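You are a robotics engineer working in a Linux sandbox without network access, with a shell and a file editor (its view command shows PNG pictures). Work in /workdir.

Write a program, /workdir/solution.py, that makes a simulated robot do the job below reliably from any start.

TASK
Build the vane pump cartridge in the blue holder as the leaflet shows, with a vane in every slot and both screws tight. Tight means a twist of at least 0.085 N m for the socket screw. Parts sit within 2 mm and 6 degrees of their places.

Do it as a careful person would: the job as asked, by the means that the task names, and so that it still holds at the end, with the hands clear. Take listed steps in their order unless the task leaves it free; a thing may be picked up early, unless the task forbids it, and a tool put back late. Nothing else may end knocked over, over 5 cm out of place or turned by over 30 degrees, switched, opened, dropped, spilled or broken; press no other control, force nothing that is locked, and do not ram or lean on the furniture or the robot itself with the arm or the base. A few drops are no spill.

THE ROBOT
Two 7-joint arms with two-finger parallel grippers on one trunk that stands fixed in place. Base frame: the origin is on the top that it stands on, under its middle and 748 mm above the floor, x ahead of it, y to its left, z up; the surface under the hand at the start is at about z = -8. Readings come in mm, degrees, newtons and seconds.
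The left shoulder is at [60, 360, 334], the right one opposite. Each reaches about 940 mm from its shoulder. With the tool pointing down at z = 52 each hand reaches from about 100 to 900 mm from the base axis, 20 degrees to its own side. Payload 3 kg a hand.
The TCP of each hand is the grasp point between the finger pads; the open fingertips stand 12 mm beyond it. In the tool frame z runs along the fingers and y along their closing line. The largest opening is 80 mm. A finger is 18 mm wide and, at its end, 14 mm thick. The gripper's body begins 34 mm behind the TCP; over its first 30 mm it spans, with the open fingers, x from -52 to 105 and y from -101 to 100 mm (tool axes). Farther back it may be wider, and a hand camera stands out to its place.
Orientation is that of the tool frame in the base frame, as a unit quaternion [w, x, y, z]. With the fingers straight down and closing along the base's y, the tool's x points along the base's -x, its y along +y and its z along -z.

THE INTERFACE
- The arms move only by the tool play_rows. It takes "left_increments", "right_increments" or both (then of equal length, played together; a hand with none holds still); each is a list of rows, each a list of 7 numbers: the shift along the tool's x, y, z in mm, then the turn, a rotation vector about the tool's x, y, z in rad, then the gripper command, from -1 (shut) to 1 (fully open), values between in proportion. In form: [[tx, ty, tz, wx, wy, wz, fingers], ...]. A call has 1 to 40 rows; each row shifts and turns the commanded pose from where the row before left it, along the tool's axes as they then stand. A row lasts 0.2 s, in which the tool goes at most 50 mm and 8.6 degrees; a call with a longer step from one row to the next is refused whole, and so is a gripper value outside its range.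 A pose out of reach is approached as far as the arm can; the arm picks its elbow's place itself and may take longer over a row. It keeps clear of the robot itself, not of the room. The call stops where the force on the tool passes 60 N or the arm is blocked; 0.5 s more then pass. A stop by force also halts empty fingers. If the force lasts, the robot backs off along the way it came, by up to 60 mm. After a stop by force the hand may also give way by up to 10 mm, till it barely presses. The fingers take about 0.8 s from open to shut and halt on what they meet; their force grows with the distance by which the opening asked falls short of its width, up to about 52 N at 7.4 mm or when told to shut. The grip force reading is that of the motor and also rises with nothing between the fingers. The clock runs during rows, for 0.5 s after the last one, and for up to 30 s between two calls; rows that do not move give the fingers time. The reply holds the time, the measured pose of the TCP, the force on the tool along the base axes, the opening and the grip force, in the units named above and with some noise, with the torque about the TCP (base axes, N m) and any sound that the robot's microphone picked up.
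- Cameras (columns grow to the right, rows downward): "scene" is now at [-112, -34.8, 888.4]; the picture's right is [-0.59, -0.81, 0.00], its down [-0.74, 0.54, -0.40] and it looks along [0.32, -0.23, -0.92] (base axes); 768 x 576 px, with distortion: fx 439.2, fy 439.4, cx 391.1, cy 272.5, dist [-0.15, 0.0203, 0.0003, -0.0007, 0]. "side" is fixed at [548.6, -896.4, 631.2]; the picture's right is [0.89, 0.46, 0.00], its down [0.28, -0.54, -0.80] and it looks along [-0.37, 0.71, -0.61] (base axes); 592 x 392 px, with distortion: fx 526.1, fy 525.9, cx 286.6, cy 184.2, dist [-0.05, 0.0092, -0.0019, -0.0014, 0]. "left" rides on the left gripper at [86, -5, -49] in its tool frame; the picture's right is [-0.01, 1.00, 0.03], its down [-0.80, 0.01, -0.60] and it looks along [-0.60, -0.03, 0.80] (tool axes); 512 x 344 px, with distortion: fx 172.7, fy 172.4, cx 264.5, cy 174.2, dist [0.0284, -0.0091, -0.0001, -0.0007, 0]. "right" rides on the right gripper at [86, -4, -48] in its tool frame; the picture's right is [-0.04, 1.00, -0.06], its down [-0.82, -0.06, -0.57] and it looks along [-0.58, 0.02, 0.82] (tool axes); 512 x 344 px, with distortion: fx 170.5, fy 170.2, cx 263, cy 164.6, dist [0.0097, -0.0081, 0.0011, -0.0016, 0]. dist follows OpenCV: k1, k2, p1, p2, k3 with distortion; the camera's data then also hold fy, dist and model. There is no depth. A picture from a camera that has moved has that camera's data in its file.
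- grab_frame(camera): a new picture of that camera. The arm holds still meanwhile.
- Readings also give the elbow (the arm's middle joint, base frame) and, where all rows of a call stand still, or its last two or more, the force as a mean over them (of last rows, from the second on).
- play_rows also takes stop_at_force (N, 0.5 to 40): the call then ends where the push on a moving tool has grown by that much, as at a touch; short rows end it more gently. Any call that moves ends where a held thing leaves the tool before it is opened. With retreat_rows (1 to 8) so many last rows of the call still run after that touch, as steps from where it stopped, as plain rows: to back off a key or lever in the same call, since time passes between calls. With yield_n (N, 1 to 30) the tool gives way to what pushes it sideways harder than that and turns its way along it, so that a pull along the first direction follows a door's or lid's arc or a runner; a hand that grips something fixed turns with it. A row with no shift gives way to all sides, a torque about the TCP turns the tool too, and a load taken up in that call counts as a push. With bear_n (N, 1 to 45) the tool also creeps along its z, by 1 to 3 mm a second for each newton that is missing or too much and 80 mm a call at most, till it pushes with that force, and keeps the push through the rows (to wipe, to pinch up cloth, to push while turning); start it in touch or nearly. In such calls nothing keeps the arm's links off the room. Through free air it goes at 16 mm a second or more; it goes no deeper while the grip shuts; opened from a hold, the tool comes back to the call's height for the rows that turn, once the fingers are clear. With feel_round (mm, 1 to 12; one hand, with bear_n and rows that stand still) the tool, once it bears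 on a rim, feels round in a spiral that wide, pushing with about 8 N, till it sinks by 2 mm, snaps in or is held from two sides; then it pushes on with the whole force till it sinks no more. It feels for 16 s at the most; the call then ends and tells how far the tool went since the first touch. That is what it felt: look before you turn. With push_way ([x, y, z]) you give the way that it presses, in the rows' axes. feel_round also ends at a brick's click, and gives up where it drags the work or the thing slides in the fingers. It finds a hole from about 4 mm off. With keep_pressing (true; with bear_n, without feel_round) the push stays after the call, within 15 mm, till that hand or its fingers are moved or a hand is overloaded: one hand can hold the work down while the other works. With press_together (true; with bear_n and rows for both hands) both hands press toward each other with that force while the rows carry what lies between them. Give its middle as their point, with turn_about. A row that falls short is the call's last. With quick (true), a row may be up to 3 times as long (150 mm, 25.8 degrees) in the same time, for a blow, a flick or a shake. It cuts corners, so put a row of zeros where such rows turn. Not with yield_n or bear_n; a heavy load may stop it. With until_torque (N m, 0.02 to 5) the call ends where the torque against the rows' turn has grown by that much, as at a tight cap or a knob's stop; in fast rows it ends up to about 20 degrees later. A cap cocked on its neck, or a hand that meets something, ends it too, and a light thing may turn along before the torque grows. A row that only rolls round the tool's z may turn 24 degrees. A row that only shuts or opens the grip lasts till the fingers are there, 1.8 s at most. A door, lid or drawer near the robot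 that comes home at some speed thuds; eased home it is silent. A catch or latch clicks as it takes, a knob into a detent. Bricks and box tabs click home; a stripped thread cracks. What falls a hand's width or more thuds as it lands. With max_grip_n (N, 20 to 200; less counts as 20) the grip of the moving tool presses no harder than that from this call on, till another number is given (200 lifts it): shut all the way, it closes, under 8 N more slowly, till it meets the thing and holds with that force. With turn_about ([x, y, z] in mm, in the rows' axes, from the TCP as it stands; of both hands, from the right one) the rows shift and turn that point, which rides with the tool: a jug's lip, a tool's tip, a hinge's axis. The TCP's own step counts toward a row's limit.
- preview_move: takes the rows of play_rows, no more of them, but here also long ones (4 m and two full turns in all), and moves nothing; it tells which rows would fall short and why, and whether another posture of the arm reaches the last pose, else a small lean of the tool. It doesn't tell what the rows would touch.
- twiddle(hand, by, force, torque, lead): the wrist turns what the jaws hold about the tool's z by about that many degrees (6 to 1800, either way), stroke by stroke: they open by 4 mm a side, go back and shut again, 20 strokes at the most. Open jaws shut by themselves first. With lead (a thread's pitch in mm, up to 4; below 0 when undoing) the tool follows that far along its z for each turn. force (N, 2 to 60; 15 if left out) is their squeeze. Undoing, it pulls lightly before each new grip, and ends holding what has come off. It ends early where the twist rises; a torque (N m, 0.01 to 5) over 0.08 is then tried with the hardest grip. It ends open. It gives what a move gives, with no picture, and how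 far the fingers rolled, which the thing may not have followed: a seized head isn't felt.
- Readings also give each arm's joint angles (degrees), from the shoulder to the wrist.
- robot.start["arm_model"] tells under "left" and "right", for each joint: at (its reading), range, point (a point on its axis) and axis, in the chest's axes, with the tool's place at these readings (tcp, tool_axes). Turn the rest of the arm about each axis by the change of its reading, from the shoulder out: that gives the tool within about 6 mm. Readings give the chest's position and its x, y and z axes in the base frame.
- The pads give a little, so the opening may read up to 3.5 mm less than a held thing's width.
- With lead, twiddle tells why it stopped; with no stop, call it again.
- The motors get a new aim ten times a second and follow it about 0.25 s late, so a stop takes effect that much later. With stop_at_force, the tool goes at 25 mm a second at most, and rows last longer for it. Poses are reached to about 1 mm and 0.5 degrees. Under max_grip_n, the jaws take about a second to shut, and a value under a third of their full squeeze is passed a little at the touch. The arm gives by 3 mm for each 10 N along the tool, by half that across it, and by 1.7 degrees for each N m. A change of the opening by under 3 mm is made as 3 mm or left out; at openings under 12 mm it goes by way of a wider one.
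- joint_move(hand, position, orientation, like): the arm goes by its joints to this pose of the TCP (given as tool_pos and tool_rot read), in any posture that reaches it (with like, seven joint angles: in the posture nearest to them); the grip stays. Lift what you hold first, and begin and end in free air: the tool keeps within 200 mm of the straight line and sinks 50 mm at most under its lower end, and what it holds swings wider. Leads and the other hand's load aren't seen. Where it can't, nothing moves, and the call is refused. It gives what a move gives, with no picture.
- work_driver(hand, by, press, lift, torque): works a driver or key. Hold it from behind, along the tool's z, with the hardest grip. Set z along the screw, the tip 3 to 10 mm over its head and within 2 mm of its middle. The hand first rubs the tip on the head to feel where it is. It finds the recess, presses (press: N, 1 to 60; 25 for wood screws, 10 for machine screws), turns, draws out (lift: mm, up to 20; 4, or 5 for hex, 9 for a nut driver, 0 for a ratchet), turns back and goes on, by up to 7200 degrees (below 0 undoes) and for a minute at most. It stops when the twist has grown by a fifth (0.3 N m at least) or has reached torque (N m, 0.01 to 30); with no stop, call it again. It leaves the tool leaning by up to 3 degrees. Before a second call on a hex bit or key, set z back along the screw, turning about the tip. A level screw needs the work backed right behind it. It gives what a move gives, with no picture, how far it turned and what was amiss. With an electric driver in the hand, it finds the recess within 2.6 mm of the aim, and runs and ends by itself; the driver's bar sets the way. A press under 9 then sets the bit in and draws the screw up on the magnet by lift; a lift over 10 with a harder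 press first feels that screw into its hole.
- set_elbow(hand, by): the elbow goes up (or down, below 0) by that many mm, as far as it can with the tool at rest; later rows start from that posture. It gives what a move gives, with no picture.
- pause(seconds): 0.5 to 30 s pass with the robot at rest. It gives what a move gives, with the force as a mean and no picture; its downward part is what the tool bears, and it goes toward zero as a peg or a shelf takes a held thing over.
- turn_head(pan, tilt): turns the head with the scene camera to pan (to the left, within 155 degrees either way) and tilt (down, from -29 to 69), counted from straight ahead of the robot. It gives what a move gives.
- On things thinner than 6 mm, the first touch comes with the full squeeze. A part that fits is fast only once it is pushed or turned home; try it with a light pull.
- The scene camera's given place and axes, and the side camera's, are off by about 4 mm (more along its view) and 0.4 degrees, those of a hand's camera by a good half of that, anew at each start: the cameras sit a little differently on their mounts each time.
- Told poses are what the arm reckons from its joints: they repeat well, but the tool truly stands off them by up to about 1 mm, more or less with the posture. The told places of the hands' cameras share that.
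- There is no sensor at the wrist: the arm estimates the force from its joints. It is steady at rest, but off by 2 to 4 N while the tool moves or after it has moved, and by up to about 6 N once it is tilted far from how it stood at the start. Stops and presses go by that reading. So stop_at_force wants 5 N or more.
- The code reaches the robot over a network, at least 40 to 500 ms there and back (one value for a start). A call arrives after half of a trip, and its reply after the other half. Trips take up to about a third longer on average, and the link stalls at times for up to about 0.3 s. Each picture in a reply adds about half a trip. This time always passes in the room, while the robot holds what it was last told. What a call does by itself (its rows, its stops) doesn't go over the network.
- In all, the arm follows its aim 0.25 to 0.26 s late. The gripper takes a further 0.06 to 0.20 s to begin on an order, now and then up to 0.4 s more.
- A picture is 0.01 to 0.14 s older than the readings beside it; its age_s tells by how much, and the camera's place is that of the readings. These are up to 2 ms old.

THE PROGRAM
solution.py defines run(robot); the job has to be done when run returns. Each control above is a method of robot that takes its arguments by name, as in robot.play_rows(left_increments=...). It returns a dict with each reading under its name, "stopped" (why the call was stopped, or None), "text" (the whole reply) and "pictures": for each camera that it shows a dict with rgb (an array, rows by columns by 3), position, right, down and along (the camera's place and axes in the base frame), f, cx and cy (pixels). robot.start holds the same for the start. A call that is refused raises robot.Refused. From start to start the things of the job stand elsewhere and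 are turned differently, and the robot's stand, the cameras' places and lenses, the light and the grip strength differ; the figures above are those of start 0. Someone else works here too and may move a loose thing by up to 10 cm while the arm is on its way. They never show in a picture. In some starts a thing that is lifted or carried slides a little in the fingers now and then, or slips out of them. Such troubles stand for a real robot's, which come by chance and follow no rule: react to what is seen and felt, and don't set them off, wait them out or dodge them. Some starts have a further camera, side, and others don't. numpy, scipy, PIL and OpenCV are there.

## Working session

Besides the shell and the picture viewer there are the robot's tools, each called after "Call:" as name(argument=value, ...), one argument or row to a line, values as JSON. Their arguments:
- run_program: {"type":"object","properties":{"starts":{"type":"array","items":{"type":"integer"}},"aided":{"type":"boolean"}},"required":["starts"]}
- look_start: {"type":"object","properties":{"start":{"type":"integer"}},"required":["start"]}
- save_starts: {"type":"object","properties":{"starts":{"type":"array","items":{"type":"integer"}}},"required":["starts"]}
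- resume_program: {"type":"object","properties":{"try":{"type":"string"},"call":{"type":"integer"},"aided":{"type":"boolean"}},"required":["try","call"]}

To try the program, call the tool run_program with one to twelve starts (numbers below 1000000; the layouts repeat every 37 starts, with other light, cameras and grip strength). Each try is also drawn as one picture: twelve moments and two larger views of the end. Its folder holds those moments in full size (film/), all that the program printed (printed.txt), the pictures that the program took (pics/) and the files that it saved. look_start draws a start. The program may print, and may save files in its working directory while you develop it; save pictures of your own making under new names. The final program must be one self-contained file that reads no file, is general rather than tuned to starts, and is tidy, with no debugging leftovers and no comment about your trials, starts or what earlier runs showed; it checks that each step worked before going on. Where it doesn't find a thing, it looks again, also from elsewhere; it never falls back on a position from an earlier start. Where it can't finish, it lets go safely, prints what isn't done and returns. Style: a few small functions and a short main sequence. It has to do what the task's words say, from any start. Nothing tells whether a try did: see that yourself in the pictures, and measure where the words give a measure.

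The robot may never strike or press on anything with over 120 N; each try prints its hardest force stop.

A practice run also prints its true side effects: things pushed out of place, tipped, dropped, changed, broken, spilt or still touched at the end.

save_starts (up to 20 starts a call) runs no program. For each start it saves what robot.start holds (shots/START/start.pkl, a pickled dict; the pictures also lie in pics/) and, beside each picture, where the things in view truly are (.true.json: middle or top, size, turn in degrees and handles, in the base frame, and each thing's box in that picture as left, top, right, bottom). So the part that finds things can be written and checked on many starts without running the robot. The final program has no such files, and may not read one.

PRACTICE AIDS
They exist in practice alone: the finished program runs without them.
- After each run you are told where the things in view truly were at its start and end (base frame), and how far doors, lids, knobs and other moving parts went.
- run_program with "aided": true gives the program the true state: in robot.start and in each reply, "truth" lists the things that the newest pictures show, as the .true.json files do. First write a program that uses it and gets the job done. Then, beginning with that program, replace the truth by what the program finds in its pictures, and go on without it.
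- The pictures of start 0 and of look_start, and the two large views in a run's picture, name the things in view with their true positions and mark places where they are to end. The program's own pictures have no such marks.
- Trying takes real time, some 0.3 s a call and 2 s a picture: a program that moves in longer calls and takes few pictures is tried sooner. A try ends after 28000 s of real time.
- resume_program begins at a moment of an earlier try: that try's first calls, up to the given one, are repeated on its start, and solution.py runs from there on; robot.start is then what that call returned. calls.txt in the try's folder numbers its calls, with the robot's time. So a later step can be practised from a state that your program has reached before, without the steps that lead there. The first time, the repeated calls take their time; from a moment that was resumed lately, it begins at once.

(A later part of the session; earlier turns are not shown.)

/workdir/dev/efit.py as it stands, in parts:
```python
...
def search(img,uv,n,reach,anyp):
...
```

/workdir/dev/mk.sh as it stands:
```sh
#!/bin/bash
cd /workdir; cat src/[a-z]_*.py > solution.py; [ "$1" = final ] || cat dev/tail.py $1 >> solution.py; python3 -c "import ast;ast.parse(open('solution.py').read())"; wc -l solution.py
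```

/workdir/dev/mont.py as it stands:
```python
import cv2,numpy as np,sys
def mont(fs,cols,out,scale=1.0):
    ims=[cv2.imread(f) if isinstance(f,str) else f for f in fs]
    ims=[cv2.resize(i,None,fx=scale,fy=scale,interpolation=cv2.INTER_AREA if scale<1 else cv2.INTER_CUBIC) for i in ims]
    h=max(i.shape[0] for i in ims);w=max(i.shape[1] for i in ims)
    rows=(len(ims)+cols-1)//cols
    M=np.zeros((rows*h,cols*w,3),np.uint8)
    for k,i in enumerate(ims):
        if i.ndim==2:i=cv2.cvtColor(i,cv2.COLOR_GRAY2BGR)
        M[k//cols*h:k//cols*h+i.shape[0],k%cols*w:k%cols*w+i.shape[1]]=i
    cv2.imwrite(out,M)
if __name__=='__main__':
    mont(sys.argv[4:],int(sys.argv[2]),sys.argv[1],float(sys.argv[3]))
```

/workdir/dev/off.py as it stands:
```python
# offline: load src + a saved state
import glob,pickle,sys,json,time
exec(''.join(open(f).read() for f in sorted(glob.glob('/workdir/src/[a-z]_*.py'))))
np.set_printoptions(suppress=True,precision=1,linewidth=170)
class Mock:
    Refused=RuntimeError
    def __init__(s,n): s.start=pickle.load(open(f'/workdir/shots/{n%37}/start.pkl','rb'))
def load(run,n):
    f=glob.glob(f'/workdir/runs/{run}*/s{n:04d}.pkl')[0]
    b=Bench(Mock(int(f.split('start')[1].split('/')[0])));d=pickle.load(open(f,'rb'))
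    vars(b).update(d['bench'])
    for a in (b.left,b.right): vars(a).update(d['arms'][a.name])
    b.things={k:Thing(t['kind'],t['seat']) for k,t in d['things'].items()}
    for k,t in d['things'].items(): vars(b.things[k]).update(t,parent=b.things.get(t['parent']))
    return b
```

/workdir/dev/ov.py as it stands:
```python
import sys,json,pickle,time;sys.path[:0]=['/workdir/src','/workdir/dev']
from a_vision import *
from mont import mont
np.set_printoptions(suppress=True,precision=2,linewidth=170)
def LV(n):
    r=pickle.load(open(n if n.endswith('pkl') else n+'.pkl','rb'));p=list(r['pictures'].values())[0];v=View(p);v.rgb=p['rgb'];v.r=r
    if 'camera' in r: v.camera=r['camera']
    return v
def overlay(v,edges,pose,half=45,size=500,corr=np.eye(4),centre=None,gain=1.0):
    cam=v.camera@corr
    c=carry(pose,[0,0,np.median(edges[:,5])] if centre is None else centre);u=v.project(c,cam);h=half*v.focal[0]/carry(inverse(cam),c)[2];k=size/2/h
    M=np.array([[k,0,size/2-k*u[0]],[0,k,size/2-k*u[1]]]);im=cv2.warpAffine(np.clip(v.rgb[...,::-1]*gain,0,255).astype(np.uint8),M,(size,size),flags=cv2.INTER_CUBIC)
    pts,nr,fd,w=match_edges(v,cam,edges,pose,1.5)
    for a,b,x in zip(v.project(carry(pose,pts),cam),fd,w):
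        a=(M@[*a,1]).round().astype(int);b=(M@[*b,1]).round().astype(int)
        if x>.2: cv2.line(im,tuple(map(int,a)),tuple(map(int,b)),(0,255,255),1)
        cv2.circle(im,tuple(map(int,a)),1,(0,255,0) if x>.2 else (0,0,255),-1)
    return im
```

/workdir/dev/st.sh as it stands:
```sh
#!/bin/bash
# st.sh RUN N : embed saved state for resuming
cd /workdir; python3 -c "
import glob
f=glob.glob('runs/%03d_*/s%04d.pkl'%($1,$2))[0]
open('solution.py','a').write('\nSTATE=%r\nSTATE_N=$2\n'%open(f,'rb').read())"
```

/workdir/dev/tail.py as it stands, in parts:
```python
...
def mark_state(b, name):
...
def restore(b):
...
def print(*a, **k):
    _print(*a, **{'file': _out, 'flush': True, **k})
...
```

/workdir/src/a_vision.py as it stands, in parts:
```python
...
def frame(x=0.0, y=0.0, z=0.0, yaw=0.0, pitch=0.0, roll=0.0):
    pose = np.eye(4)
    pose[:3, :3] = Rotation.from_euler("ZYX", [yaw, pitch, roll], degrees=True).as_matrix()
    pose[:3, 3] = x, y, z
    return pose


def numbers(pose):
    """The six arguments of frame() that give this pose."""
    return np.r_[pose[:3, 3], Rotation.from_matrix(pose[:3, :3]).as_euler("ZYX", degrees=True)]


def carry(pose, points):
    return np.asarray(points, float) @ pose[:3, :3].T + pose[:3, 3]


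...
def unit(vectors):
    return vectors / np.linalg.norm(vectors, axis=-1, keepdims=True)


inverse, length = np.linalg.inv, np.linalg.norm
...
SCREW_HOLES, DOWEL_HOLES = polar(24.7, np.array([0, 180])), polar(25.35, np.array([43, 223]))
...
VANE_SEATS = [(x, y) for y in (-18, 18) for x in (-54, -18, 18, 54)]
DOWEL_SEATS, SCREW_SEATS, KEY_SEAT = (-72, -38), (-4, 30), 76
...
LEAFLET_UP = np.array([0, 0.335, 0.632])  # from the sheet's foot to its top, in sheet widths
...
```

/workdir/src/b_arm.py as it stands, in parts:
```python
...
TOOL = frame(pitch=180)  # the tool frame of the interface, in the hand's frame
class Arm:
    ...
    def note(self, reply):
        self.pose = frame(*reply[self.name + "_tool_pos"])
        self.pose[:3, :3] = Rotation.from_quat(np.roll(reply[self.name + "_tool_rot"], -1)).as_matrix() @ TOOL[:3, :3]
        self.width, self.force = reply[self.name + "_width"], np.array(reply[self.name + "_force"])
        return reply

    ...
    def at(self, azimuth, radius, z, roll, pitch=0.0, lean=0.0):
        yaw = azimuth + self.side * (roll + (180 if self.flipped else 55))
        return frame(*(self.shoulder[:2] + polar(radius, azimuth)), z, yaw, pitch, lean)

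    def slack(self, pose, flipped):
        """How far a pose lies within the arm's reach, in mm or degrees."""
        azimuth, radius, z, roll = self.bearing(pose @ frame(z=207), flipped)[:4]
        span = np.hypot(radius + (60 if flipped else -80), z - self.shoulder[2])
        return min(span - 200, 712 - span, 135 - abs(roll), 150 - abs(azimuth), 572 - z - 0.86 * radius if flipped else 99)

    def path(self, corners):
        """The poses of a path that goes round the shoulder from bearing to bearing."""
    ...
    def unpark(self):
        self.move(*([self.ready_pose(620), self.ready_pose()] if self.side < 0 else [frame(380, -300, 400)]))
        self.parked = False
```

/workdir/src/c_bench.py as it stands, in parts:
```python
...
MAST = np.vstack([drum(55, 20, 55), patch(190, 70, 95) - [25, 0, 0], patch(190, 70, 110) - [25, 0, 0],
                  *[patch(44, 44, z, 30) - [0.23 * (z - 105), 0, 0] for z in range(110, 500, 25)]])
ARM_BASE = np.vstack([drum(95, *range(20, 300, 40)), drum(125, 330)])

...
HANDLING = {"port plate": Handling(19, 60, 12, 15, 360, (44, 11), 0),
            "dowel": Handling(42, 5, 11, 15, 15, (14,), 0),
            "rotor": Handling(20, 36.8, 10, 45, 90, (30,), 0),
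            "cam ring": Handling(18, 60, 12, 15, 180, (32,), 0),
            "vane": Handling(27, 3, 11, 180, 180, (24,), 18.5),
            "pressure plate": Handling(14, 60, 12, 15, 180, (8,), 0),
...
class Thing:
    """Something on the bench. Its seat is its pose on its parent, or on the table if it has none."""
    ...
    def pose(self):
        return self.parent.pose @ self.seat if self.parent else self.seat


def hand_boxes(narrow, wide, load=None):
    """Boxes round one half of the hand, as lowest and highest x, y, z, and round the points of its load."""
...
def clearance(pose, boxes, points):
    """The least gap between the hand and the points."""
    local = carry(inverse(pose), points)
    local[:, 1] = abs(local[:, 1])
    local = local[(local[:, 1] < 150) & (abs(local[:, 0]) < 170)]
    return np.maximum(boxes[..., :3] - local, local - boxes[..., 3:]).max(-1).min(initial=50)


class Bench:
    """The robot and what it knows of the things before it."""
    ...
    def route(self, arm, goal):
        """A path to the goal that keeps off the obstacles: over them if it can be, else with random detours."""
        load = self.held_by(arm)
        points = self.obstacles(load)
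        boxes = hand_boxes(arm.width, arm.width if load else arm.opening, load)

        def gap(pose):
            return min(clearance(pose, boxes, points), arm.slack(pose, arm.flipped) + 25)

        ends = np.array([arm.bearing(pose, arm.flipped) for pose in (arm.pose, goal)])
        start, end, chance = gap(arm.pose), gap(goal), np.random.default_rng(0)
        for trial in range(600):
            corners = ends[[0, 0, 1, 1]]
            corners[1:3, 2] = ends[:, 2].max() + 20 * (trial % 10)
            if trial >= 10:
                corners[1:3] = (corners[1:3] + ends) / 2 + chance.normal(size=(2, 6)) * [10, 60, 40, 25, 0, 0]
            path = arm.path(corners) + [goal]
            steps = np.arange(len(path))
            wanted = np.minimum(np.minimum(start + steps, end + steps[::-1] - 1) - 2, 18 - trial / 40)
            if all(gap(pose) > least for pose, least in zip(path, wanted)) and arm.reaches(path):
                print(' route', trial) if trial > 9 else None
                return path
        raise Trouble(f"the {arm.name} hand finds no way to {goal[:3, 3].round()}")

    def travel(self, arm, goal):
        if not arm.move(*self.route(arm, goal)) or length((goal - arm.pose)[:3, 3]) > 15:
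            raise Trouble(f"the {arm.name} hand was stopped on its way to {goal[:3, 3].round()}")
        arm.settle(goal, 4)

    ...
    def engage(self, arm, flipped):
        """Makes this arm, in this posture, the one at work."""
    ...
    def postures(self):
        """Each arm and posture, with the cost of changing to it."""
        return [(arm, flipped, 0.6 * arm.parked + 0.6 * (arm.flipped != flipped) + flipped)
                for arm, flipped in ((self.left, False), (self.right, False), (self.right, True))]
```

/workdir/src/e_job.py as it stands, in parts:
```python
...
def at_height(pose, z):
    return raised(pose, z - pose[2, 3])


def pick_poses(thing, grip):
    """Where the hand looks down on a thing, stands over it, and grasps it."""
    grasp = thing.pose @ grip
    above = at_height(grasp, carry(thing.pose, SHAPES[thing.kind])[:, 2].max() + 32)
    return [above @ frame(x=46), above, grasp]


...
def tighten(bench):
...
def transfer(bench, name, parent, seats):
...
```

```bash
cd /workdir/dev && cat >> off.py <<'E'
TN={'port plate':'notched port plate','pressure plate':'hubbed pressure plate','cam ring':'cam ring','rotor':'slotted rotor'}
def layout(n):
    b=Bench(Mock(n));lf,found=pickle.load(open(f'/workdir/shots/{n}/coarse.pkl','rb'));T=json.load(open(f'/workdir/shots/{n}/all.json'))
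    b.table=z=[t for t in T if t['name']=='cam ring'][0]['foot_top_z'][0]
    if lf:
        leaflet,width=lf;b.fixtures = carry(leaflet, [width * ([u, 0, 0] + v * LEAFLET_UP) for u in np.linspace(-0.52, 0.52, 22) for v in np.linspace(0, 1.03, 16)])
    th=b.things
    for k,P in found.items(): th[k]=Thing(k,at_height(P,z))
    for k,v in TN.items():
        t=[t for t in T if t['name']==v][0];th[k].seat=frame(*t['centre'][:2],z,t['yaw'])
    V=[t for t in T if t['name']=='vane']
    if len(V)==8: th['vane block'].seat=frame(*np.mean([t['centre'][:2] for t in V],0),z,V[0]['yaw']-90)
    D=np.mean([t['centre'][:2] for t in T if t['name']=='dowel pin'],0);S=np.mean([t['centre'][:2] for t in T if t['name']=='socket screw'],0)
    u=unit(S-D)
    if (th['pin block'].seat[:2,0]@u)<0: th['pin block'].seat=th['pin block'].seat@frame(yaw=180)
    for i, (x, y) in enumerate(VANE_SEATS): th[f"vane {i + 1}"] = Thing("vane", frame(x, y, 5, 90), th["vane block"])
    for i in range(2):
        th[f"dowel {i + 1}"] = Thing("dowel", frame(DOWEL_SEATS[i], 0, 5), th["pin block"])
        th[f"screw {i + 1}"] = Thing("screw", frame(SCREW_SEATS[i], 0, 5), th["pin block"])
    th["key"] = Thing("key", frame(KEY_SEAT, 0, 5, 90), th["pin block"])
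    return b
E
python3 - <<'E'
from off import *
for n in range(37):
    b=layout(n);o=f"{n} H{numbers(b.things['holder'].pose)[:2].round().astype(int)}"
    own=np.vstack([MAST,b.fixtures]+[ARM_BASE + arm.shoulder * [1, 1, 0] for arm in (b.left, b.right)])
    for k,t in b.things.items():
        if t.kind not in ('vane','dowel','screw','key'): continue
        how=HANDLING[t.kind];bx=hand_boxes(how.width,how.width+how.room)
        def best(turns,pitches):
            r=[]
            for tu,p,(a,f,_) in product(turns,pitches,b.postures()):
                P=pick_poses(t,frame(z=how.grip,yaw=tu,pitch=p))[1:]
                s=min(a.slack(q,f) for q in P)
                if s>0: r.append((min(s,min(clearance(q,bx,own) for q in P)),a.name[0]+'f'*f))
            return max(r,default=(-99,''))
        g=best(range(0,360,max(30,how.turn)),[0])
        if g[0]<10: o+=f" |{k[0]}{k[-1]} r{length((t.pose[:3,3]-b.right.shoulder)[:2]):.0f} {g[0]:.0f}{g[1]} e{best([90,270],[0])[0]:.0f} p{best(range(0,360,max(30,how.turn)),[-20,20])[0]:.0f}"
    print(o)
E
```

```text
0 H[ 276 -218]
1 H[ 334 -160] |v1 r163 6rf e-31 p24 |v2 r176 6rf e-14 p27 |v3 r196 6rf e6 p35
2 H[304 -34] |d1 r465 6r e-13 p19
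3 H[ 238 -106]
4 H[230   4] |v1 r157 -1rf e-23 p12 |v2 r181 3rf e5 p13 |v5 r130 -32rf e-31 p-12 |v6 r158 -21rf e-3 p-5 |v7 r188 -6rf e8 p0
5 H[ 302 -142]
6 H[298  16]
7 H[ 332 -174]
8 H[272  26]
9 H[ 320 -198]
10 H[284 -56] |v5 r165 3rf e-16 p16 |v6 r189 9rf e10 p17
11 H[ 270 -138]
12 H[ 322 -150]
13 H[306 -12]
14 H[ 234 -134] |v3 r201 10rf e4 p41 |v4 r185 10rf e-12 p35 |v6 r197 10rf e10 p19 |v7 r172 7rf e-9 p16 |v8 r152 -3rf e-32 p16
15 H[ 324 -158] |v4 r209 5rf e30 p8
16 H[316 -48] |v5 r158 -2rf e-21 p11 |v6 r182 4rf e6 p12
17 H[208 -50] |v5 r168 8rf e-19 p24 |v6 r154 3rf e-31 p20 |v7 r148 -0rf e-31 p20 |v8 r150 1rf e-31 p20
18 H[ 286 -126] |v5 r156 6rf e-32 p20 |v6 r154 5rf e-32 p20 |v7 r159 7rf e-30 p20 |v8 r173 10rf e-18 p26
19 H[308  22] |v1 r197 2rf e13 p9 |v5 r181 -15rf e13 p-8 |v6 r215 10rf e32 p12
20 H[268 -76] |v6 r156 6rf e-31 p19 |v7 r154 6rf e-32 p19 |v8 r161 8rf e-30 p19
21 H[282 -52]
22 H[ 234 -186] |v7 r186 6rf e-6 p34 |v8 r169 6rf e-23 p25
23 H[254   8] |v1 r158 -9rf e-15 p4 |v2 r185 -1rf e12 p10 |v5 r134 -31rf e-19 p-17 |v6 r164 -22rf e5 p-10 |v7 r197 -2rf e12 p3
24 H[ 302 -176]
25 H[272 -34] |v1 r113 -24l e-22 p-24 |v2 r149 -29rf e1 p-31 |v3 r185 -14rf e14 p-13 |v5 r122 -31l e-22 p-24 |v6 r156 -31rf e4 p-24 |v7 r190 -11rf e14 p-6
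26 H[304 -32] |v5 r144 -4rf e-29 p14 |v6 r156 1rf e-29 p16
27 H[ 310 -204]
28 H[ 268 -156] |v1 r175 6rf e-19 p27 |v2 r192 6rf e-1 p36 |v5 r142 -12rf e-31 p9 |v6 r163 -2rf e-14 p10 |v7 r188 4rf e6 p13
29 H[ 268 -164]
30 H[228 -76] |v1 r123 -30l e-22 p-28 |v2 r159 -31rf e9 p-28 |v3 r195 -6rf e20 p-4 |v5 r134 -31rf e-17 p-29 |v6 r167 -25rf e13 p-14 |v7 r202 -1rf e20 p3
31 H[278 -50] |v3 r164 6rf e-24 p19 |v4 r151 1rf e-30 p15
32 H[ 294 -178]
33 H[ 238 -172] |v8 r181 6rf e2 p16
34 H[ 322 -190]
35 H[316  -6] |v1 r201 10rf e10 p16 |v5 r181 -11rf e10 p-3 |v6 r213 8rf e23 p15
36 H[272 -30]
```

```bash
cd /workdir
cat > dev/x1.py <<'E'
def _run(robot):
    import re
    b = Bench(robot); restore(b); a = b.right
    b.engage(a, True)
    def probe(az, z, roll, pitch=0):
        A = a.at(az, 240, z, roll, pitch)
        n = 32; path = [at_height(A, 120), A] + [a.at(az, 240 - 4 * (i + 1), z, roll, pitch) for i in range(n)]
        rows = a.rows(path, 1000, 90)
        t = robot.preview_move(right_increments=rows)['text']
        m = re.search(r'row (\d+): ([^;]*);', t)
        if not m: return 'free'
        k = int(m[1]) - (len(rows) - len(path)) - 1
        return f"{roll}: r{240 - 4 * (k - 1)} {m[2][-6:]} c{clearance(path[k], hand_boxes(a.width, a.width), ARM_BASE + [60, -360, 0]):.0f} s{a.slack(path[k], True):.0f}"
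    a.opening = 14
    for az in (-50, 0, 50):
        b.travel(a, a.at(az, 230, 120, 0))
        for z in (22, 55):
            print(az, z, [probe(az, z, roll) for roll in (-90, -60, -30, 0, 30, 60, 90)])
    mark_state(b, '')
E
dev/mk.sh dev/x1.py; dev/st.sh 21 273
```

```text
913 solution.py
```

Call:
resume_program(
  try="021_start16",
  call=273,
)

```text
start 16: the program ran to its end; ended at 670 s after 594 calls; force stops 0; side effects: none; picture: runs/024_start16/film.png
truly, at the start (base frame, mm): notched port plate middle [457.0, -27.0, -1.0], turned 28.0 degrees; slotted rotor middle [170.0, 82.0, 4.0], turned 42.0 degrees; cam ring middle [213.0, -34.0, 4.0], turned 80.0 degrees; hubbed pressure plate middle [374.0, 146.0, 5.0], turned 67.0 degrees; vane middle [256.0, -223.0, 9.0], turned 157.0 degrees; vane middle [242.0, -256.0, 9.0], turned 157.0 degrees; vane middle [228.0, -290.0, 9.0], turned 157.0 degrees; vane middle [213.0, -323.0, 9.0], turned 157.0 degrees; vane middle [289.0, -237.0, 9.0], turned 157.0 degrees; vane middle [275.0, -271.0, 9.0], turned 157.0 degrees; vane middle [261.0, -304.0, 9.0], turned 157.0 degrees; vane middle [247.0, -337.0, 9.0], turned 157.0 degrees; dowel pin middle [407.0, -159.0, 20.0], turned -112.0 degrees; dowel pin middle [406.0, -193.0, 20.0], turned -105.0 degrees; socket screw middle [404.0, -227.0, 23.0], turned 109.0 degrees; socket screw middle [403.0, -261.0, 23.0], turned -125.0 degrees
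truly, at the end (base frame, mm): notched port plate middle [314.0, -42.0, 11.0], turned -83.0 degrees; slotted rotor middle [314.0, -42.0, 30.0], turned 96.0 degrees; cam ring middle [315.0, -42.0, 30.0], turned 96.0 degrees; hubbed pressure plate middle [374.0, 146.0, 5.0], turned 67.0 degrees; vane middle [318.0, -29.0, 30.0], turned -106.0 degrees; vane middle [310.0, -56.0, 30.0], turned 74.0 degrees; vane middle [307.0, -30.0, 30.0], turned 119.0 degrees; vane middle [214.0, -322.0, 9.0], turned 157.0 degrees; vane middle [326.0, -35.0, 30.0], turned 27.0 degrees; vane middle [301.0, -49.0, 30.0], turned 29.0 degrees; vane middle [321.0, -55.0, 30.0], turned 119.0 degrees; vane middle [247.0, -336.0, 9.0], turned 157.0 degrees; dowel pin middle [334.0, -59.0, 27.0], turned -89.0 degrees; dowel pin middle [296.0, -26.0, 28.0], turned -56.0 degrees; socket screw middle [404.0, -227.0, 23.0], turned 109.0 degrees; socket screw middle [403.0, -261.0, 23.0], turned -125.0 degrees
```

```bash
cd /workdir && sed -E 's/ +/ /g' runs/024_start16/out.txt | cut -c1-230; grep -v preview runs/024_start16/log.txt | cut -c1-200
```

```text
Traceback (most recent call last):
 File "solution.py", line 860, in run
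 _run(r)
 ~~~~^^^
 File "solution.py", line 898, in _run
 b.engage(a, True)
 ~~~~~~~~^^^^^^^^^
 File "solution.py", line 533, in engage
 self.travel(arm, arm.flip_pose())
 ~~~~~~~~~~~^^^^^^^^^^^^^^^^^^^^^^
 File "solution.py", line 517, in travel
 if not arm.move(*self.route(arm, goal)) or length((goal - arm.pose)[:3, 3]) > 15:
 ~~~~~~~~~~^^^^^^^^^^^
 File "solution.py", line 514, in route
 raise Trouble(f"the {arm.name} hand finds no way to {goal[:3, 3].round()}")
<run_path>.Trouble: the right hand finds no way to [ 1. -695. 200.]

calls 867 cpu 6
275 449.9 play_rows {'left_increments': 20} [249.4, 90.5, 400.2] [1.3, -1.2, -0.7] 13.3 [65.6, -42.8, -8.4, 146.8, -6.0, 75.6, 60.8] {} 
276 453.4 play_rows {'left_increments': 12} [330.6, 328.7, 620.1] [0.4, -1.0, -0.7] 13.3 [62.8, -51.1, -23.8, 111.3, -20.5, 116.2, 37.9] {} 
277 455.2 play_rows {'right_increments': 5} [380.8, -299.4, 399.5] [0.1, 0.7, -0.3] 67.7 [-126.1, 51.9, 147.6, 145.5, -25.1, 82.7, 36.1] {} 
```

```bash
cd /workdir && sed -n 5,6p runs/024_start16/log.txt | cut -c1-700; grep "right_increments" runs/017_start16/log.txt | grep -v preview | sed -E "s/play_rows \{'right_increments': //" | awk 'NR<14 || NR%4==0' | cut -c1-150 | sed -E 's/\] \[[^]]*\] [0-9.]+ \[/] [/'
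```

```text
278 None preview_move {'right_increments': 31}     {'right hand would fall short': 'row 20, 21, 22, 23, 24, 25, 26, 27, 28, 29, 30 (row 20: joint 1, 2 at its end (1 is at the shoulder); short by 9.0 mm and 0.0 degrees; another posture of the arm reaches the last pose)'} right hand would fall short: row 20, 21, 22, 23, 24, 25, 26, 27, 28, 29, 30 (row 20: joint 1, 2 at its end (1 is at the shoulder); short by 9.0 mm and 0.0 degrees; another posture of the arm reaches the last pose)
279 None preview_move {'right_increments': 33}     {'right hand would fall short': 'row 22, 23, 24, 25, 26, 27, 28, 29, 30, 31, 32 (row 22: joint 1, 2 at its end (1 is at the shoulder); short by 14.0 mm and 0.0 degrees; another posture of the arm reaches the last pose)'} right hand would fall short: row 22, 23, 24, 25, 26, 27, 28, 29, 30, 31, 32 (row 22: joint 1, 2 at its end (1 is at the shoulder); short by 14.0 mm and 0.0 degrees; another posture of the arm reaches the last pose)
1 2.8 10} [329.1, -329.9, 620.0] [-13.7, -43.6, 9.7, 113.1, 7.0, 109.9, -4.3] {} 
21 44.0 5} [380.7, -299.7, 399.9] [-11.7, -45.0, 17.6, 146.6, 12.6, 77.5, -1.9] {} 
23 48.7 17} [326.5, 1.8, 153.8] [9.9, 2.5, 43.3, 147.3, -3.4, 30.8, -19.1] {} 
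24 50.1 3} [326.5, 1.5, 153.7] [9.9, 2.4, 43.3, 147.3, -3.3, 30.7, -19.1] {} 
27 52.7 4} [320.4, -23.6, 77.8] [14.0, 14.6, 33.4, 150.2, -25.3, 19.0, -4.6] {} 
28 54.2 3} [320.4, -23.4, 77.8] [14.0, 14.6, 33.4, 150.2, -25.3, 19.0, -4.6] {} 
31 56.4 2} [331.0, 19.3, 77.8] [17.8, 19.5, 32.5, 142.4, -26.0, 23.2, -1.7] {} 
32 57.8 3} [331.1, 18.9, 77.8] [17.7, 19.5, 32.5, 142.5, -26.0, 23.1, -1.7] {} 
35 64.3 19} [380.1, -297.9, 402.5] [-10.1, -45.1, 16.5, 146.6, 11.8, 77.3, -0.9] {} 
36 66.5 7} [330.4, -329.3, 620.1] [-12.0, -43.1, 9.0, 112.9, 6.4, 110.0, -3.3] {} 
110 190.1 5} [380.3, -300.2, 399.3] [-10.0, -44.5, 16.3, 146.7, 11.5, 77.4, -1.0] {} 
112 196.0 23} [172.2, 132.2, 48.3] [38.2, 30.9, 34.2, 132.7, -40.8, 26.8, 19.9] {} 
114 198.0 3} [169.9, 82.4, 33.2] [37.3, 28.0, 31.2, 140.9, -45.2, 19.8, 21.8] {} 
117 203.1 4} [168.8, 82.7, 50.8] [34.5, 25.3, 35.1, 141.9, -40.7, 22.2, 18.5] {} 
123 211.1 1} [313.7, -41.9, 70.3] [-6.6, 19.6, 49.1, 151.4, -44.5, 21.0, -58.6] {} 
127 217.0 4} [277.0, -13.4, 84.7] [-4.3, 17.3, 54.7, 151.7, -39.1, 23.1, -55.3] {} 
134 225.8 3} [211.8, -32.9, 9.6] [21.9, 26.5, 28.3, 151.9, -71.0, 12.9, -21.1] {} 
140 233.1 3, 'stop_at_force': 8} [313.2, -41.4, 70.0] [-7.1, 20.0, 49.6, 151.2, -46.3, 21.3, -71.2] {} 
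144 243.1 1, 'stop_at_force': 8} [313.4, -41.9, 35.9] [1.2, 26.2, 39.2, 148.1, -56.6, 19.5, -63.8] {'stopped': "stopped in row 
150 257.7 7} [330.6, -330.5, 620.3] [-125.4, 49.1, 158.7, 112.0, -17.5, 113.9, 33.0] {} 
```

```bash
cd /workdir
python3 - <<'E'
s=open('dev/x1.py').read()
s=s.replace('''    b.engage(a, True)
''','''    b.engage(a, False)
    def show(t, r): print(t, r['clock'], r['right_tool_pos'], r['right_joint angles'], r['right_elbow'], r['stopped'])
    def jm(pose, like):
        try: show('jm', a.note(robot.joint_move(hand='right', position=pose[:3, 3].tolist(), like=like, orientation=np.roll(Rotation.from_matrix((pose @ TOOL)[:3, :3]).as_quat(), 1).tolist())))
        except Exception as e: print('refused', e)
    show('a', robot.last)
    jm(a.pose, [5, -45, 0, 146, 0, 77, 0])
    for se in (0, 1):
        for g in (frame(172, 132, 90, -90), frame(211, -33, 90, -60), frame(277, -13, 90, 140), frame(380, -300, 400)):
            b.travel(a, g); show('t', robot.last)
            if se: show('se', a.note(robot.set_elbow(hand='right', by=200)))
        jm(a.pose, [5, -45, 0, 146, 0, 77, 0])
    b.engage(a, True); show('fl', robot.last)
''')
open('dev/x1.py','w').write(s)
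p='src/c_bench.py';s=open(p).read()
s=s.replace("range(600)","range(60)")
open(p,'w').write(s)
E
dev/mk.sh dev/x1.py; dev/st.sh 21 273
```

```text
925 solution.py
```

Call:
resume_program(
  try="021_start16",
  call=273,
)

```text
start 16: the program ran to its end; ended at 487 s after 36 calls; force stops 0; side effects: none; picture: runs/025_start16/film.png
truly, at the start (base frame, mm): notched port plate middle [457.0, -27.0, -1.0], turned 28.0 degrees; slotted rotor middle [170.0, 82.0, 4.0], turned 42.0 degrees; cam ring middle [213.0, -34.0, 4.0], turned 80.0 degrees; hubbed pressure plate middle [374.0, 146.0, 5.0], turned 67.0 degrees; vane middle [256.0, -223.0, 9.0], turned 157.0 degrees; vane middle [242.0, -256.0, 9.0], turned 157.0 degrees; vane middle [228.0, -290.0, 9.0], turned 157.0 degrees; vane middle [213.0, -323.0, 9.0], turned 157.0 degrees; vane middle [289.0, -237.0, 9.0], turned 157.0 degrees; vane middle [275.0, -271.0, 9.0], turned 157.0 degrees; vane middle [261.0, -304.0, 9.0], turned 157.0 degrees; vane middle [247.0, -337.0, 9.0], turned 157.0 degrees; dowel pin middle [407.0, -159.0, 20.0], turned -112.0 degrees; dowel pin middle [406.0, -193.0, 20.0], turned -105.0 degrees; socket screw middle [404.0, -227.0, 23.0], turned 109.0 degrees; socket screw middle [403.0, -261.0, 23.0], turned -125.0 degrees
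truly, at the end (base frame, mm): notched port plate middle [314.0, -42.0, 11.0], turned -83.0 degrees; slotted rotor middle [314.0, -42.0, 30.0], turned 96.0 degrees; cam ring middle [315.0, -42.0, 30.0], turned 96.0 degrees; hubbed pressure plate middle [374.0, 146.0, 5.0], turned 67.0 degrees; vane middle [318.0, -29.0, 30.0], turned -106.0 degrees; vane middle [310.0, -56.0, 30.0], turned 74.0 degrees; vane middle [307.0, -30.0, 30.0], turned 119.0 degrees; vane middle [214.0, -322.0, 9.0], turned 157.0 degrees; vane middle [326.0, -35.0, 30.0], turned 27.0 degrees; vane middle [301.0, -49.0, 30.0], turned 29.0 degrees; vane middle [321.0, -55.0, 30.0], turned 119.0 degrees; vane middle [247.0, -336.0, 9.0], turned 157.0 degrees; dowel pin middle [334.0, -59.0, 27.0], turned -89.0 degrees; dowel pin middle [296.0, -26.0, 28.0], turned -56.0 degrees; socket screw middle [404.0, -227.0, 23.0], turned 109.0 degrees; socket screw middle [403.0, -261.0, 23.0], turned -125.0 degrees
```

```bash
cd /workdir && sed -E 's/ +/ /g;s/([0-9])\.[0-9]/\1/g' runs/025_start16/out.txt | cut -c1-230
```

```text
a 455 [381, -299, 399] [-126, 51, 147, 145, -25, 82, 36] [-25, -552, 584] None
jm 461 [380, -299, 399] [5, -42, 4, 146, 3, 76, 7] [-93, -368, 622] None
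 route 18
t 473 [173, 130, 88] [75, 18, 1, 136, -0, 25, -192] [101, -186, 608] None
t 476 [211, -33, 89] [-16, 11, 72, 161, -38, 18, -207] [168, -310, 638] None
Traceback (most recent call last):
 File "solution.py", line 860, in run
 _run(r)
 ~~~~^^^
 File "solution.py", line 907, in _run
 b.travel(a, g); show('t', robot.last)
 ~~~~~~~~^^^^^^
 File "solution.py", line 517, in travel
 if not arm.move(*self.route(arm, goal)) or length((goal - arm.pose)[:3, 3]) > 15:
 ~~~~~~~~~~^^^^^^^^^^^
 File "solution.py", line 514, in route
 raise Trouble(f"the {arm.name} hand finds no way to {goal[:3, 3].round()}")
<run_path>.Trouble: the right hand finds no way to [277. -13. 90.]

calls 309 cpu 1
```

```bash
cd /workdir && sed -i 's/frame(172, 132, 90, -90), frame(211, -33, 90, -60)/frame(172, 132, 50, 87), frame(211, -33, 20, 140)/' dev/x1.py; dev/mk.sh dev/x1.py; dev/st.sh 21 273
```

```text
925 solution.py
```

Call:
resume_program(
  try="021_start16",
  call=273,
)

```text
start 16: the program ran to its end; ended at 550 s after 78 calls; force stops 0; side effects: none; picture: runs/026_start16/film.png
truly, at the start (base frame, mm): notched port plate middle [457.0, -27.0, -1.0], turned 28.0 degrees; slotted rotor middle [170.0, 82.0, 4.0], turned 42.0 degrees; cam ring middle [213.0, -34.0, 4.0], turned 80.0 degrees; hubbed pressure plate middle [374.0, 146.0, 5.0], turned 67.0 degrees; vane middle [256.0, -223.0, 9.0], turned 157.0 degrees; vane middle [242.0, -256.0, 9.0], turned 157.0 degrees; vane middle [228.0, -290.0, 9.0], turned 157.0 degrees; vane middle [213.0, -323.0, 9.0], turned 157.0 degrees; vane middle [289.0, -237.0, 9.0], turned 157.0 degrees; vane middle [275.0, -271.0, 9.0], turned 157.0 degrees; vane middle [261.0, -304.0, 9.0], turned 157.0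 degrees; vane middle [247.0, -337.0, 9.0], turned 157.0 degrees; dowel pin middle [407.0, -159.0, 20.0], turned -112.0 degrees; dowel pin middle [406.0, -193.0, 20.0], turned -105.0 degrees; socket screw middle [404.0, -227.0, 23.0], turned 109.0 degrees; socket screw middle [403.0, -261.0, 23.0], turned -125.0 degrees
truly, at the end (base frame, mm): notched port plate middle [314.0, -42.0, 11.0], turned -83.0 degrees; slotted rotor middle [314.0, -42.0, 30.0], turned 96.0 degrees; cam ring middle [315.0, -42.0, 30.0], turned 96.0 degrees; hubbed pressure plate middle [374.0, 146.0, 5.0], turned 67.0 degrees; vane middle [318.0, -29.0, 30.0], turned -106.0 degrees; vane middle [310.0, -56.0, 30.0], turned 74.0 degrees; vane middle [307.0, -30.0, 30.0], turned 119.0 degrees; vane middle [214.0, -322.0, 9.0], turned 157.0 degrees; vane middle [326.0, -35.0, 30.0], turned 27.0 degrees; vane middle [301.0, -49.0, 30.0], turned 29.0 degrees; vane middle [321.0, -55.0, 30.0], turned 119.0 degrees; vane middle [247.0, -336.0, 9.0], turned 157.0 degrees; dowel pin middle [334.0, -59.0, 27.0], turned -89.0 degrees; dowel pin middle [296.0, -26.0, 28.0], turned -56.0 degrees; socket screw middle [404.0, -227.0, 23.0], turned 109.0 degrees; socket screw middle [403.0, -261.0, 23.0], turned -125.0 degrees
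```

```bash
cd /workdir && sed -E 's/ +/ /g;s/([0-9])\.[0-9]/\1/g' runs/026_start16/out.txt | cut -c1-230
```

```text
a 455 [381, -299, 399] [-126, 51, 147, 145, -25, 82, 36] [-25, -552, 584] None
jm 461 [380, -299, 399] [5, -42, 4, 146, 3, 76, 7] [-93, -368, 622] None
t 469 [173, 131, 48] [49, 27, 24, 133, -28, 23, 10] [174, -177, 579] None
t 472 [211, -33, 19] [33, 21, 19, 155, -56, 8, -33] [201, -233, 600] None
t 475 [276, -13, 89] [7, 11, 45, 153, -25, 19, -63] [171, -286, 632] None
t 482 [380, -299, 400] [-31, -51, 31, 145, 24, 82, -13] [-91, -217, 585] None
jm 484 [381, -299, 401] [5, -43, 4, 147, 3, 75, 7] [-95, -368, 621] None
t 492 [170, 131, 48] [49, 27, 24, 134, -28, 23, 10] [172, -176, 579] None
se 494 [170, 131, 49] [62, 25, 12, 135, -14, 21, 0] [138, -168, 585] None
t 497 [211, -33, 20] [46, 19, 9, 157, -39, 5, -45] [173, -219, 604] None
se 498 [211, -32, 20] [47, 19, 9, 157, -39, 5, -45] [173, -219, 604] None
t 501 [276, -13, 89] [23, 9, 31, 154, -14, 18, -71] [153, -273, 635] None
se 502 [276, -13, 90] [23, 9, 31, 154, -14, 18, -71] [151, -273, 634] None
t 509 [378, -300, 399] [-16, -47, 21, 147, 15, 78, -4] [-103, -279, 606] None
se 511 [378, -299, 399] [-10, -45, 16, 147, 12, 77, -1] [-103, -304, 611] None
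jm 512 [377, -299, 399] [5, -43, 4, 147, 2, 75, 7] [-98, -369, 619] None
fl 523 [19, -586, 150] [9, 10, -116, 156, -161, -29, 66] [93, -428, 652] None
-50 22 ['-90: r196 s body c-3 s45', '-60: r176 s body c-15 s58', '-30: r144 s body c-11 s29', '0: r144 s body c-4 s29', '30: r148 s body c-7 s33', '60: r184 s body c-9 s66', '90: r192 s body c-7 s45']
-50 55 ['-90: r192 s body c-7 s45', '-60: r176 s body c-15 s47', '-30: r144 s body c-11 s16', '0: r144 s body c-3 s16', '30: r144 s body c-11 s16', '60: r184 s body c-9 s54', '90: r192 s body c-7 s45']
0 22 ['-90: r200 s body c1 s45', '-60: r184 s body c-8 s66', '-30: r152 s body c-4 s37', '0: r148 s body c-0 s33', '30: r152 s body c-4 s37', '60: r188 s body c-5 s69', '90: r196 s body c-3 s45']
0 55 ['-90: r200 s body c1 s45', '-60: r184 s body c-8 s54', '-30: r152 s body c-4 s24', '0: r148 s body c-0 s20', '30: r148 s body c-7 s20', '60: r188 s body c-5 s58', '90: r196 s body c-3 s45']
50 22 ['-90: r204 s body c5 s45', '-60: r188 s body c-5 s69', '-30: r152 s body c-4 s37', '0: r152 s body c4 s37', '30: r152 s body c-4 s37', '60: r188 s body c-5 s69', '90: r200 s body c1 s45']
50 55 ['-90: r204 s body c5 s45', '-60: r188 s body c-5 s58', '-30: r152 s body c-4 s24', '0: r152 s body c4 s24', '30: r152 s body c-4 s24', '60: r188 s body c-5 s58', '90: r200 s body c1 s45']
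calls 351 cpu 0
```

```bash
cd /workdir
sed -i 's/drum(95, \*range/drum(88, *range/' src/c_bench.py; python3 - <<'E'
p='src/b_arm.py';s=open(p).read()
s=s.replace('''        self.parked = False
''','''        self.parked = False
        if self.side > 0:
            self.note(self.robot.joint_move(hand='right', position=[380, -300, 400], like=[5, -45, 0, 146, 0, 77, 0], orientation=[0, 0, 1, 0]))
''')
open(p,'w').write(s)
E
dev/mk.sh; dev/st.sh 21 273
```

```text
896 solution.py
```

Call:
resume_program(
  try="021_start16",
  call=273,
  aided=true,
)

```text
start 16: the program ran to its end; ended at 469 s after 18 calls; force stops 0; side effects: none; picture: runs/027_start16/film.png
truly, at the start (base frame, mm): notched port plate middle [457.0, -27.0, -1.0], turned 28.0 degrees; slotted rotor middle [170.0, 82.0, 4.0], turned 42.0 degrees; cam ring middle [213.0, -34.0, 4.0], turned 80.0 degrees; hubbed pressure plate middle [374.0, 146.0, 5.0], turned 67.0 degrees; vane middle [256.0, -223.0, 9.0], turned 157.0 degrees; vane middle [242.0, -256.0, 9.0], turned 157.0 degrees; vane middle [228.0, -290.0, 9.0], turned 157.0 degrees; vane middle [213.0, -323.0, 9.0], turned 157.0 degrees; vane middle [289.0, -237.0, 9.0], turned 157.0 degrees; vane middle [275.0, -271.0, 9.0], turned 157.0 degrees; vane middle [261.0, -304.0, 9.0], turned 157.0 degrees; vane middle [247.0, -337.0, 9.0], turned 157.0 degrees; dowel pin middle [407.0, -159.0, 20.0], turned -112.0 degrees; dowel pin middle [406.0, -193.0, 20.0], turned -105.0 degrees; socket screw middle [404.0, -227.0, 23.0], turned 109.0 degrees; socket screw middle [403.0, -261.0, 23.0], turned -125.0 degrees
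truly, at the end (base frame, mm): notched port plate middle [314.0, -42.0, 11.0], turned -83.0 degrees; slotted rotor middle [314.0, -42.0, 30.0], turned 96.0 degrees; cam ring middle [315.0, -42.0, 30.0], turned 96.0 degrees; hubbed pressure plate middle [374.0, 146.0, 5.0], turned 67.0 degrees; vane middle [214.0, -322.0, 9.0], turned 157.0 degrees; vane middle [247.0, -336.0, 9.0], turned 157.0 degrees; socket screw middle [404.0, -227.0, 23.0], turned 109.0 degrees; vane block middle [252.0, -279.0, -1.0], turned -113.0 degrees; t-handle hex key middle [401.0, -307.0, 40.0], turned -2.0 degrees; pin block middle [404.0, -231.0, 6.0], turned -92.0 degrees
```

```bash
cd /workdir && sed -E 's/ +/ /g' runs/027_start16/out.txt | grep -v "mark\|seated" | cut -c1-600
```

```text
plan vane 10.24 left (False, False) [0. 0.]
 route 13
#276 locate vane block 0.85 0.79 [ 250.19 -278.45 -8.01 66.98] moved [-0.12 2.23 0. -0.13]
 grasp 0.0 [-0.68 -0.41 28.01 0.06 0.22 -0.05] [ 1.1 0. -0.4]
Traceback (most recent call last):
 File "solution.py", line 862, in run
 _run(r)
 ~~~~^^^
 File "solution.py", line 811, in run
 transfer(bench, f"vane {i + 1}", "rotor", [frame(*polar(14.2, a), 0, a) for a in SLOT_ANGLES])
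 ~~~~~~~~^^^^^^^^^^^^^^^^^^^^^^^^^^^^^^^^^^^^^^^^^^^^^^^^^^^^^^^^^^^^^^^^^^^^^^^^^^^^^^^^^^^^^^
 File "solution.py", line 794, in transfer
 pick(bench, thing, move)
 ~~~~^^^^^^^^^^^^^^^^^^^^
 File "solution.py", line 734, in pick
 raise Trouble(f"the fingers closed to {arm.width} mm on the {thing.kind}")
<run_path>.Trouble: the fingers closed to 0.0 mm on the vane

calls 291 cpu 1
```

```bash
cd /workdir && sed -i 's/drum(88, \*range/drum(99, *range/' src/c_bench.py; cat > dev/x1.py <<'E'
def _run(robot):
    bench = Bench(robot); restore(bench)
    transfer(bench, "pressure plate", "cam ring", [frame(z=24)])
    for i in range(2):
        transfer(bench, f"screw {i + 1}", "pressure plate", [frame(*hole, -33) for hole in SCREW_HOLES])
    tighten(bench)
E
dev/mk.sh dev/x1.py; dev/st.sh 21 273
```

```text
902 solution.py
```

Call:
resume_program(
  try="021_start16",
  call=273,
  aided=true,
)

```text
start 16: the program ran to its end; ended at 1024 s after 111 calls; force stops 0; side effects: none; picture: runs/028_start16/film.png
truly, at the start (base frame, mm): notched port plate middle [457.0, -27.0, -1.0], turned 28.0 degrees; slotted rotor middle [170.0, 82.0, 4.0], turned 42.0 degrees; cam ring middle [213.0, -34.0, 4.0], turned 80.0 degrees; hubbed pressure plate middle [374.0, 146.0, 5.0], turned 67.0 degrees; vane middle [256.0, -223.0, 9.0], turned 157.0 degrees; vane middle [242.0, -256.0, 9.0], turned 157.0 degrees; vane middle [228.0, -290.0, 9.0], turned 157.0 degrees; vane middle [213.0, -323.0, 9.0], turned 157.0 degrees; vane middle [289.0, -237.0, 9.0], turned 157.0 degrees; vane middle [275.0, -271.0, 9.0], turned 157.0 degrees; vane middle [261.0, -304.0, 9.0], turned 157.0 degrees; vane middle [247.0, -337.0, 9.0], turned 157.0 degrees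; dowel pin middle [407.0, -159.0, 20.0], turned -112.0 degrees; dowel pin middle [406.0, -193.0, 20.0], turned -105.0 degrees; socket screw middle [404.0, -227.0, 23.0], turned 109.0 degrees; socket screw middle [403.0, -261.0, 23.0], turned -125.0 degrees
truly, at the end (base frame, mm): notched port plate middle [314.0, -43.0, 11.0], turned -84.0 degrees; slotted rotor middle [314.0, -43.0, 30.0], turned 97.0 degrees; cam ring middle [314.0, -43.0, 30.0], turned 96.0 degrees; hubbed pressure plate middle [314.0, -43.0, 55.0], turned 96.0 degrees; vane middle [214.0, -322.0, 9.0], turned 157.0 degrees; vane middle [247.0, -336.0, 9.0], turned 157.0 degrees; socket screw middle [312.0, -18.0, 38.0], turned -29.0 degrees; t-handle hex key middle [401.0, -308.0, 40.0], turned -2.0 degrees; pin block middle [404.0, -230.0, 6.0], turned -92.0 degrees; vane block middle [252.0, -279.0, -1.0], turned -113.0 degrees; leaflet middle [627.0, 0.0, 121.0], turned -80.0 degrees; marking blue bottle middle [845.0, -497.0, 69.0], turned -65.0 degrees
```

```bash
cd /workdir && sed -E 's/ +/ /g' runs/028_start16/out.txt | grep -v "seated" | cut -c1-600
```

```text
plan pressure plate 3.89 left (False, False) [165. 0.]
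#276 locate pressure plate 0.71 0.7 [373.13 144.77 -8.01 67.12] moved [-3.48 -2.38 0. -2.47]
 grasp 59.8 [-0.08 -0.6 0.71 -0.17 0.06 0.41] [ 0.5 -1.2 -1.5]
#283 INHAND [-1.08 0.57 0.21] 0
 mark holder 0.58 [ 0.62 -0.69 0. -0.18]
 mark cam ring 0.7 [ 0.67 0.16 0. -1.34]
 rim [-0.03 -0.3 10.3 0.05 0.31 -0.19] [ 0.7 -1.4 -3.1]
 down [-0.12 0.3 -0. 0.05 -0.25 -0.06] [ 0.3 -1.4 -0.3]
#292 mark pressure plate 0.7 [-0.31 -0.39 0. 0.51]
 TRUE [0.21 1.34] 0.0 0
plan screw 3.45 left (False, False) [0. 0.]
#295 locate pin block 0.6 0.85 [ 403.89 -231.92 -8.01 -92.31] moved [ 0.54 -0.53 0. 0.11]
 grasp 8.6 [ 0.07 0.15 0.21 0.36 -0. -0.16] [ 1. -1. -1.]
#303 INHAND [-0.42 -0.33 0.21] 0
 mark holder 0.57 [-0.1 0.24 0. 0.27]
 mark pressure plate 0.74 [-0.29 0.12 0. -0.11]
 rim [-0.04 0.08 46.6 -0.26 0.16 0.01] [ 1.4 -0.5 -0.2]
 down [-0.04 0.08 7.2 0.31 0.17 -0.15] [-0.3 -0.6 0.1]
#311 mark pressure plate 0.7 [-0.08 0.02 0. -0.68]
 TRUE [-0.39 1.03] 6.0 0
plan screw 5.2 right (False, False) [180. 0.]
#319 locate pin block 0.56 0.73 [ 404.04 -229.62 -8.01 -92.39] moved [-2.31 0.05 0. -0.08]
 grasp 8.6 [ 0.3 -0.3 0.01 0.28 0. 0.16] [-0.2 0.7 -0.8]
#326 INHAND [-1.49 -0.36 0.2 ] 0
 mark holder 0.57 [-2.17 -0.41 0. -0.26]
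 mark pressure plate 0.72 [ 0.04 -0.17 0. 0.29]
 rim [ 0.17 0.52 46.6 -0.02 -0.31 -0.34] [-1.5 0.8 -0.4]
 down [ 0.03 0.13 8.7 -0.02 0.23 0.26] [ 0.1 -0.6 -2.4]
#336 mark pressure plate 0.68 [ 0.27 0.14 0. -0.31]
 TRUE [ 0.34 -1.23] 6.0 0
plan key 0.82 right (False, False) [0. 0.]
#339 locate pin block 0.72 0.8 [ 404.76 -230.42 -8.01 -92.37] moved [0.77 0.76 0. 0.02]
 grasp 15.8 [-0.23 0.14 -0.19 0.31 -0.34 0.12] [ 0.7 -0.4 0.1]
#346 INHAND [-0.62 -0.85 0.8 ] 1
 mark holder 0.54 [-0.45 -0.16 0. 0.07]
 mark pressure plate 0.77 [-0.64 -0.13 0. -0.21]
 #349 work_driver {'turned': 414.0}
clock: 629.3
left_tool_pos: [330.3, 330.0, 620.0]
left_tool_rot: [-0.002, -0.001, 1.0, -0.001]
left_ [ -0.67 2.09 -3.3 -134.49 -0.72 -0.05]
 INHAND [-0.14 -0.14 -2.69] 1
 #352 work_driver {'stopped': 'the bit has found no recess', 'turned': 293.0}
clock: 697.6
left_tool_pos: [330.3, 330.0, 620.0]
left_tool_rot: [-0.002, -0.001, 1.0, -0.001]
left_ [-0.09 0.47 -7.6 70.44 -0.71 -0.55]
 INHAND [-0.83 0.51 -2.38] 1
#354#357 INHAND [-1.03 0.34 -1.99] 0
 mark holder 0.61 [-0.28 -0.1 0. 0.13]
 mark pressure plate 0.73 [0.33 0.8 0. 1.64]
 #360 work_driver {'turned': 334.0}
clock: 760.7
left_tool_pos: [330.3, 330.0, 620.0]
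left_tool_rot: [-0.002, -0.001, 1.0, -0.001]
left_ [ -1.58 0.46 -4.7 -142.21 -0.83 -0.69]
 INHAND [-0.42 0.1 -2.29] 1
 #363 work_driver {'turned': 627.0}
clock: 822.5
left_tool_pos: [330.3, 330.0, 620.0]
left_tool_rot: [-0.002, -0.001, 1.0, -0.002]
left_ [ 0.03 0.63 -5. -146.94 -1.41 -1.8 ]
 INHAND [ 0. 0.82 -2.99] 2
 #366 work_driver {'turned': 608.0}
clock: 876.6
left_tool_pos: [330.3, 330.0, 620.0]
left_tool_rot: [-0.002, -0.001, 1.0, -0.002]
left_ [ -1.3 1.84 -7.5 -125.77 -0.94 -1.35]
 INHAND [-0.24 0.79 -2.48] 1
 #369 work_driver {'turned': 293.0}
clock: 935.0
left_tool_pos: [330.3, 330.0, 620.0]
left_tool_rot: [-0.002, -0.001, 1.0, -0.001]
left_ [ -0.24 0.81 -8.9 -140.89 -1.35 -1.62]
 INHAND [-0.07 0.92 -2.08] 1
 #372 work_driver {'stopped': 'the bit has found no recess', 'turned': 0.0}
clock: 1003.7
left_tool_pos: [330.3, 330.0, 620.0]
left_tool_rot: [-0.002, -0.001, 1.0, -0.002]
left [ 1.38 2.85 -11.7 23.69 -0.43 -1.19]
 INHAND [-0.87 0.39 -2.28] 1
#374#377 INHAND [-0.47 -0.25 -2.69] 1
 mark pin block 0.88 [-0.05 0.08 0. 0.18]
 rim [-0.08 0.22 24.2 -0.18 -0. -0.23] [-0.3 0.6 -0.4]
 down [ 0.23 -0.07 2.9 0.28 0.12 0.34] [-0.5 1.4 -0.5]
 on [0.23 0.03 2.9 0.28 0. 0.23] [-1.7 0.4 10. ]
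#384 mark pin block 0.75 [-1.04 0.03 0. 0.01]
calls 384 cpu 5
```

```bash
cd /workdir && cat runs/028_start16/printed.txt | tail -5 | cut -c1-600; tail -40 runs/028_start16/calls.txt | grep driver | cut -c1-300; sed -n '/^34[6-9]\|^35[0-3]/p' runs/028_start16/log.txt | cut -c1-220; cd dev; python3 - <<'E'
from ov import *
ims=[]
for n in (336,346,357,374):
    v=LV(f'../runs/028_start16/v{n:04d}'); im=v.rgb[0:200,160:360,::-1]; ims.append(cv2.resize(np.clip(255*(im/255.)**.65,0,255).astype(np.uint8),(500,500),interpolation=cv2.INTER_CUBIC))
mont(ims,2,'../out/m.png')
E
```

```text
349 629.3 s work_driver
352 697.6 s work_driver
360 760.7 s work_driver
363 822.5 s work_driver
366 876.6 s work_driver
369 935.0 s work_driver
372 1003.7 s work_driver
346 None grab_frame {'camera': 'right'}     {'taken': ''} 
347 572.7 play_rows {'right_increments': 1} [312.3, -17.2, 160.5] [-1.0, 1.0, -0.7] 15.8 [51.9, -2.5, 1.7, 151.2, 0.1, 31.6, -52.2] {} 
348 573.9 play_rows {'right_increments': 1, 'stop_at_force': 8} [311.8, -16.2, 151.2] [-0.5, 1.3, -1.0] 15.8 [51.9, -1.0, 1.9, 151.3, 0.0, 29.8, -52.0] {} 
349 629.3 work_driver {'hand': 'right', 'by': 7200, 'press': 10, 'lift': 5, 'torque': 0.2} [310.0, -17.8, 147.5] [-2.0, 1.4, -1.5] 15.8 [45.1, -0.7, 8.8, 151.9, -1.2, 28.9, 83.7] {'turned': 414.0} 
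350 630.3 play_rows {'right_increments': 1} [309.9, -17.9, 155.9] [-2.4, -0.1, -1.9] 15.8 [45.1, -2.1, 8.9, 151.8, -0.7, 30.3, 83.3] {} 
351 634.5 play_rows {'right_increments': 17} [311.5, -16.7, 155.6] [-1.6, 0.1, -1.6] 15.8 [46.7, -1.8, 7.2, 151.4, 0.3, 30.5, -52.1] {} 
352 697.6 work_driver {'hand': 'right', 'by': 7200, 'press': 10, 'lift': 5, 'torque': 0.2} [311.4, -16.8, 143.2] [-0.3, 0.7, -1.4] 15.8 [39.9, 0.1, 13.8, 151.8, 1.9, 28.0, -124.3] {'stopped': 'the bit has found no recess
353 698.7 play_rows {'right_increments': 1} [311.0, -17.4, 173.1] [-0.8, 0.1, -1.6] 15.8 [40.0, -4.8, 13.9, 151.4, 3.8, 33.2, -125.6] {} 
```

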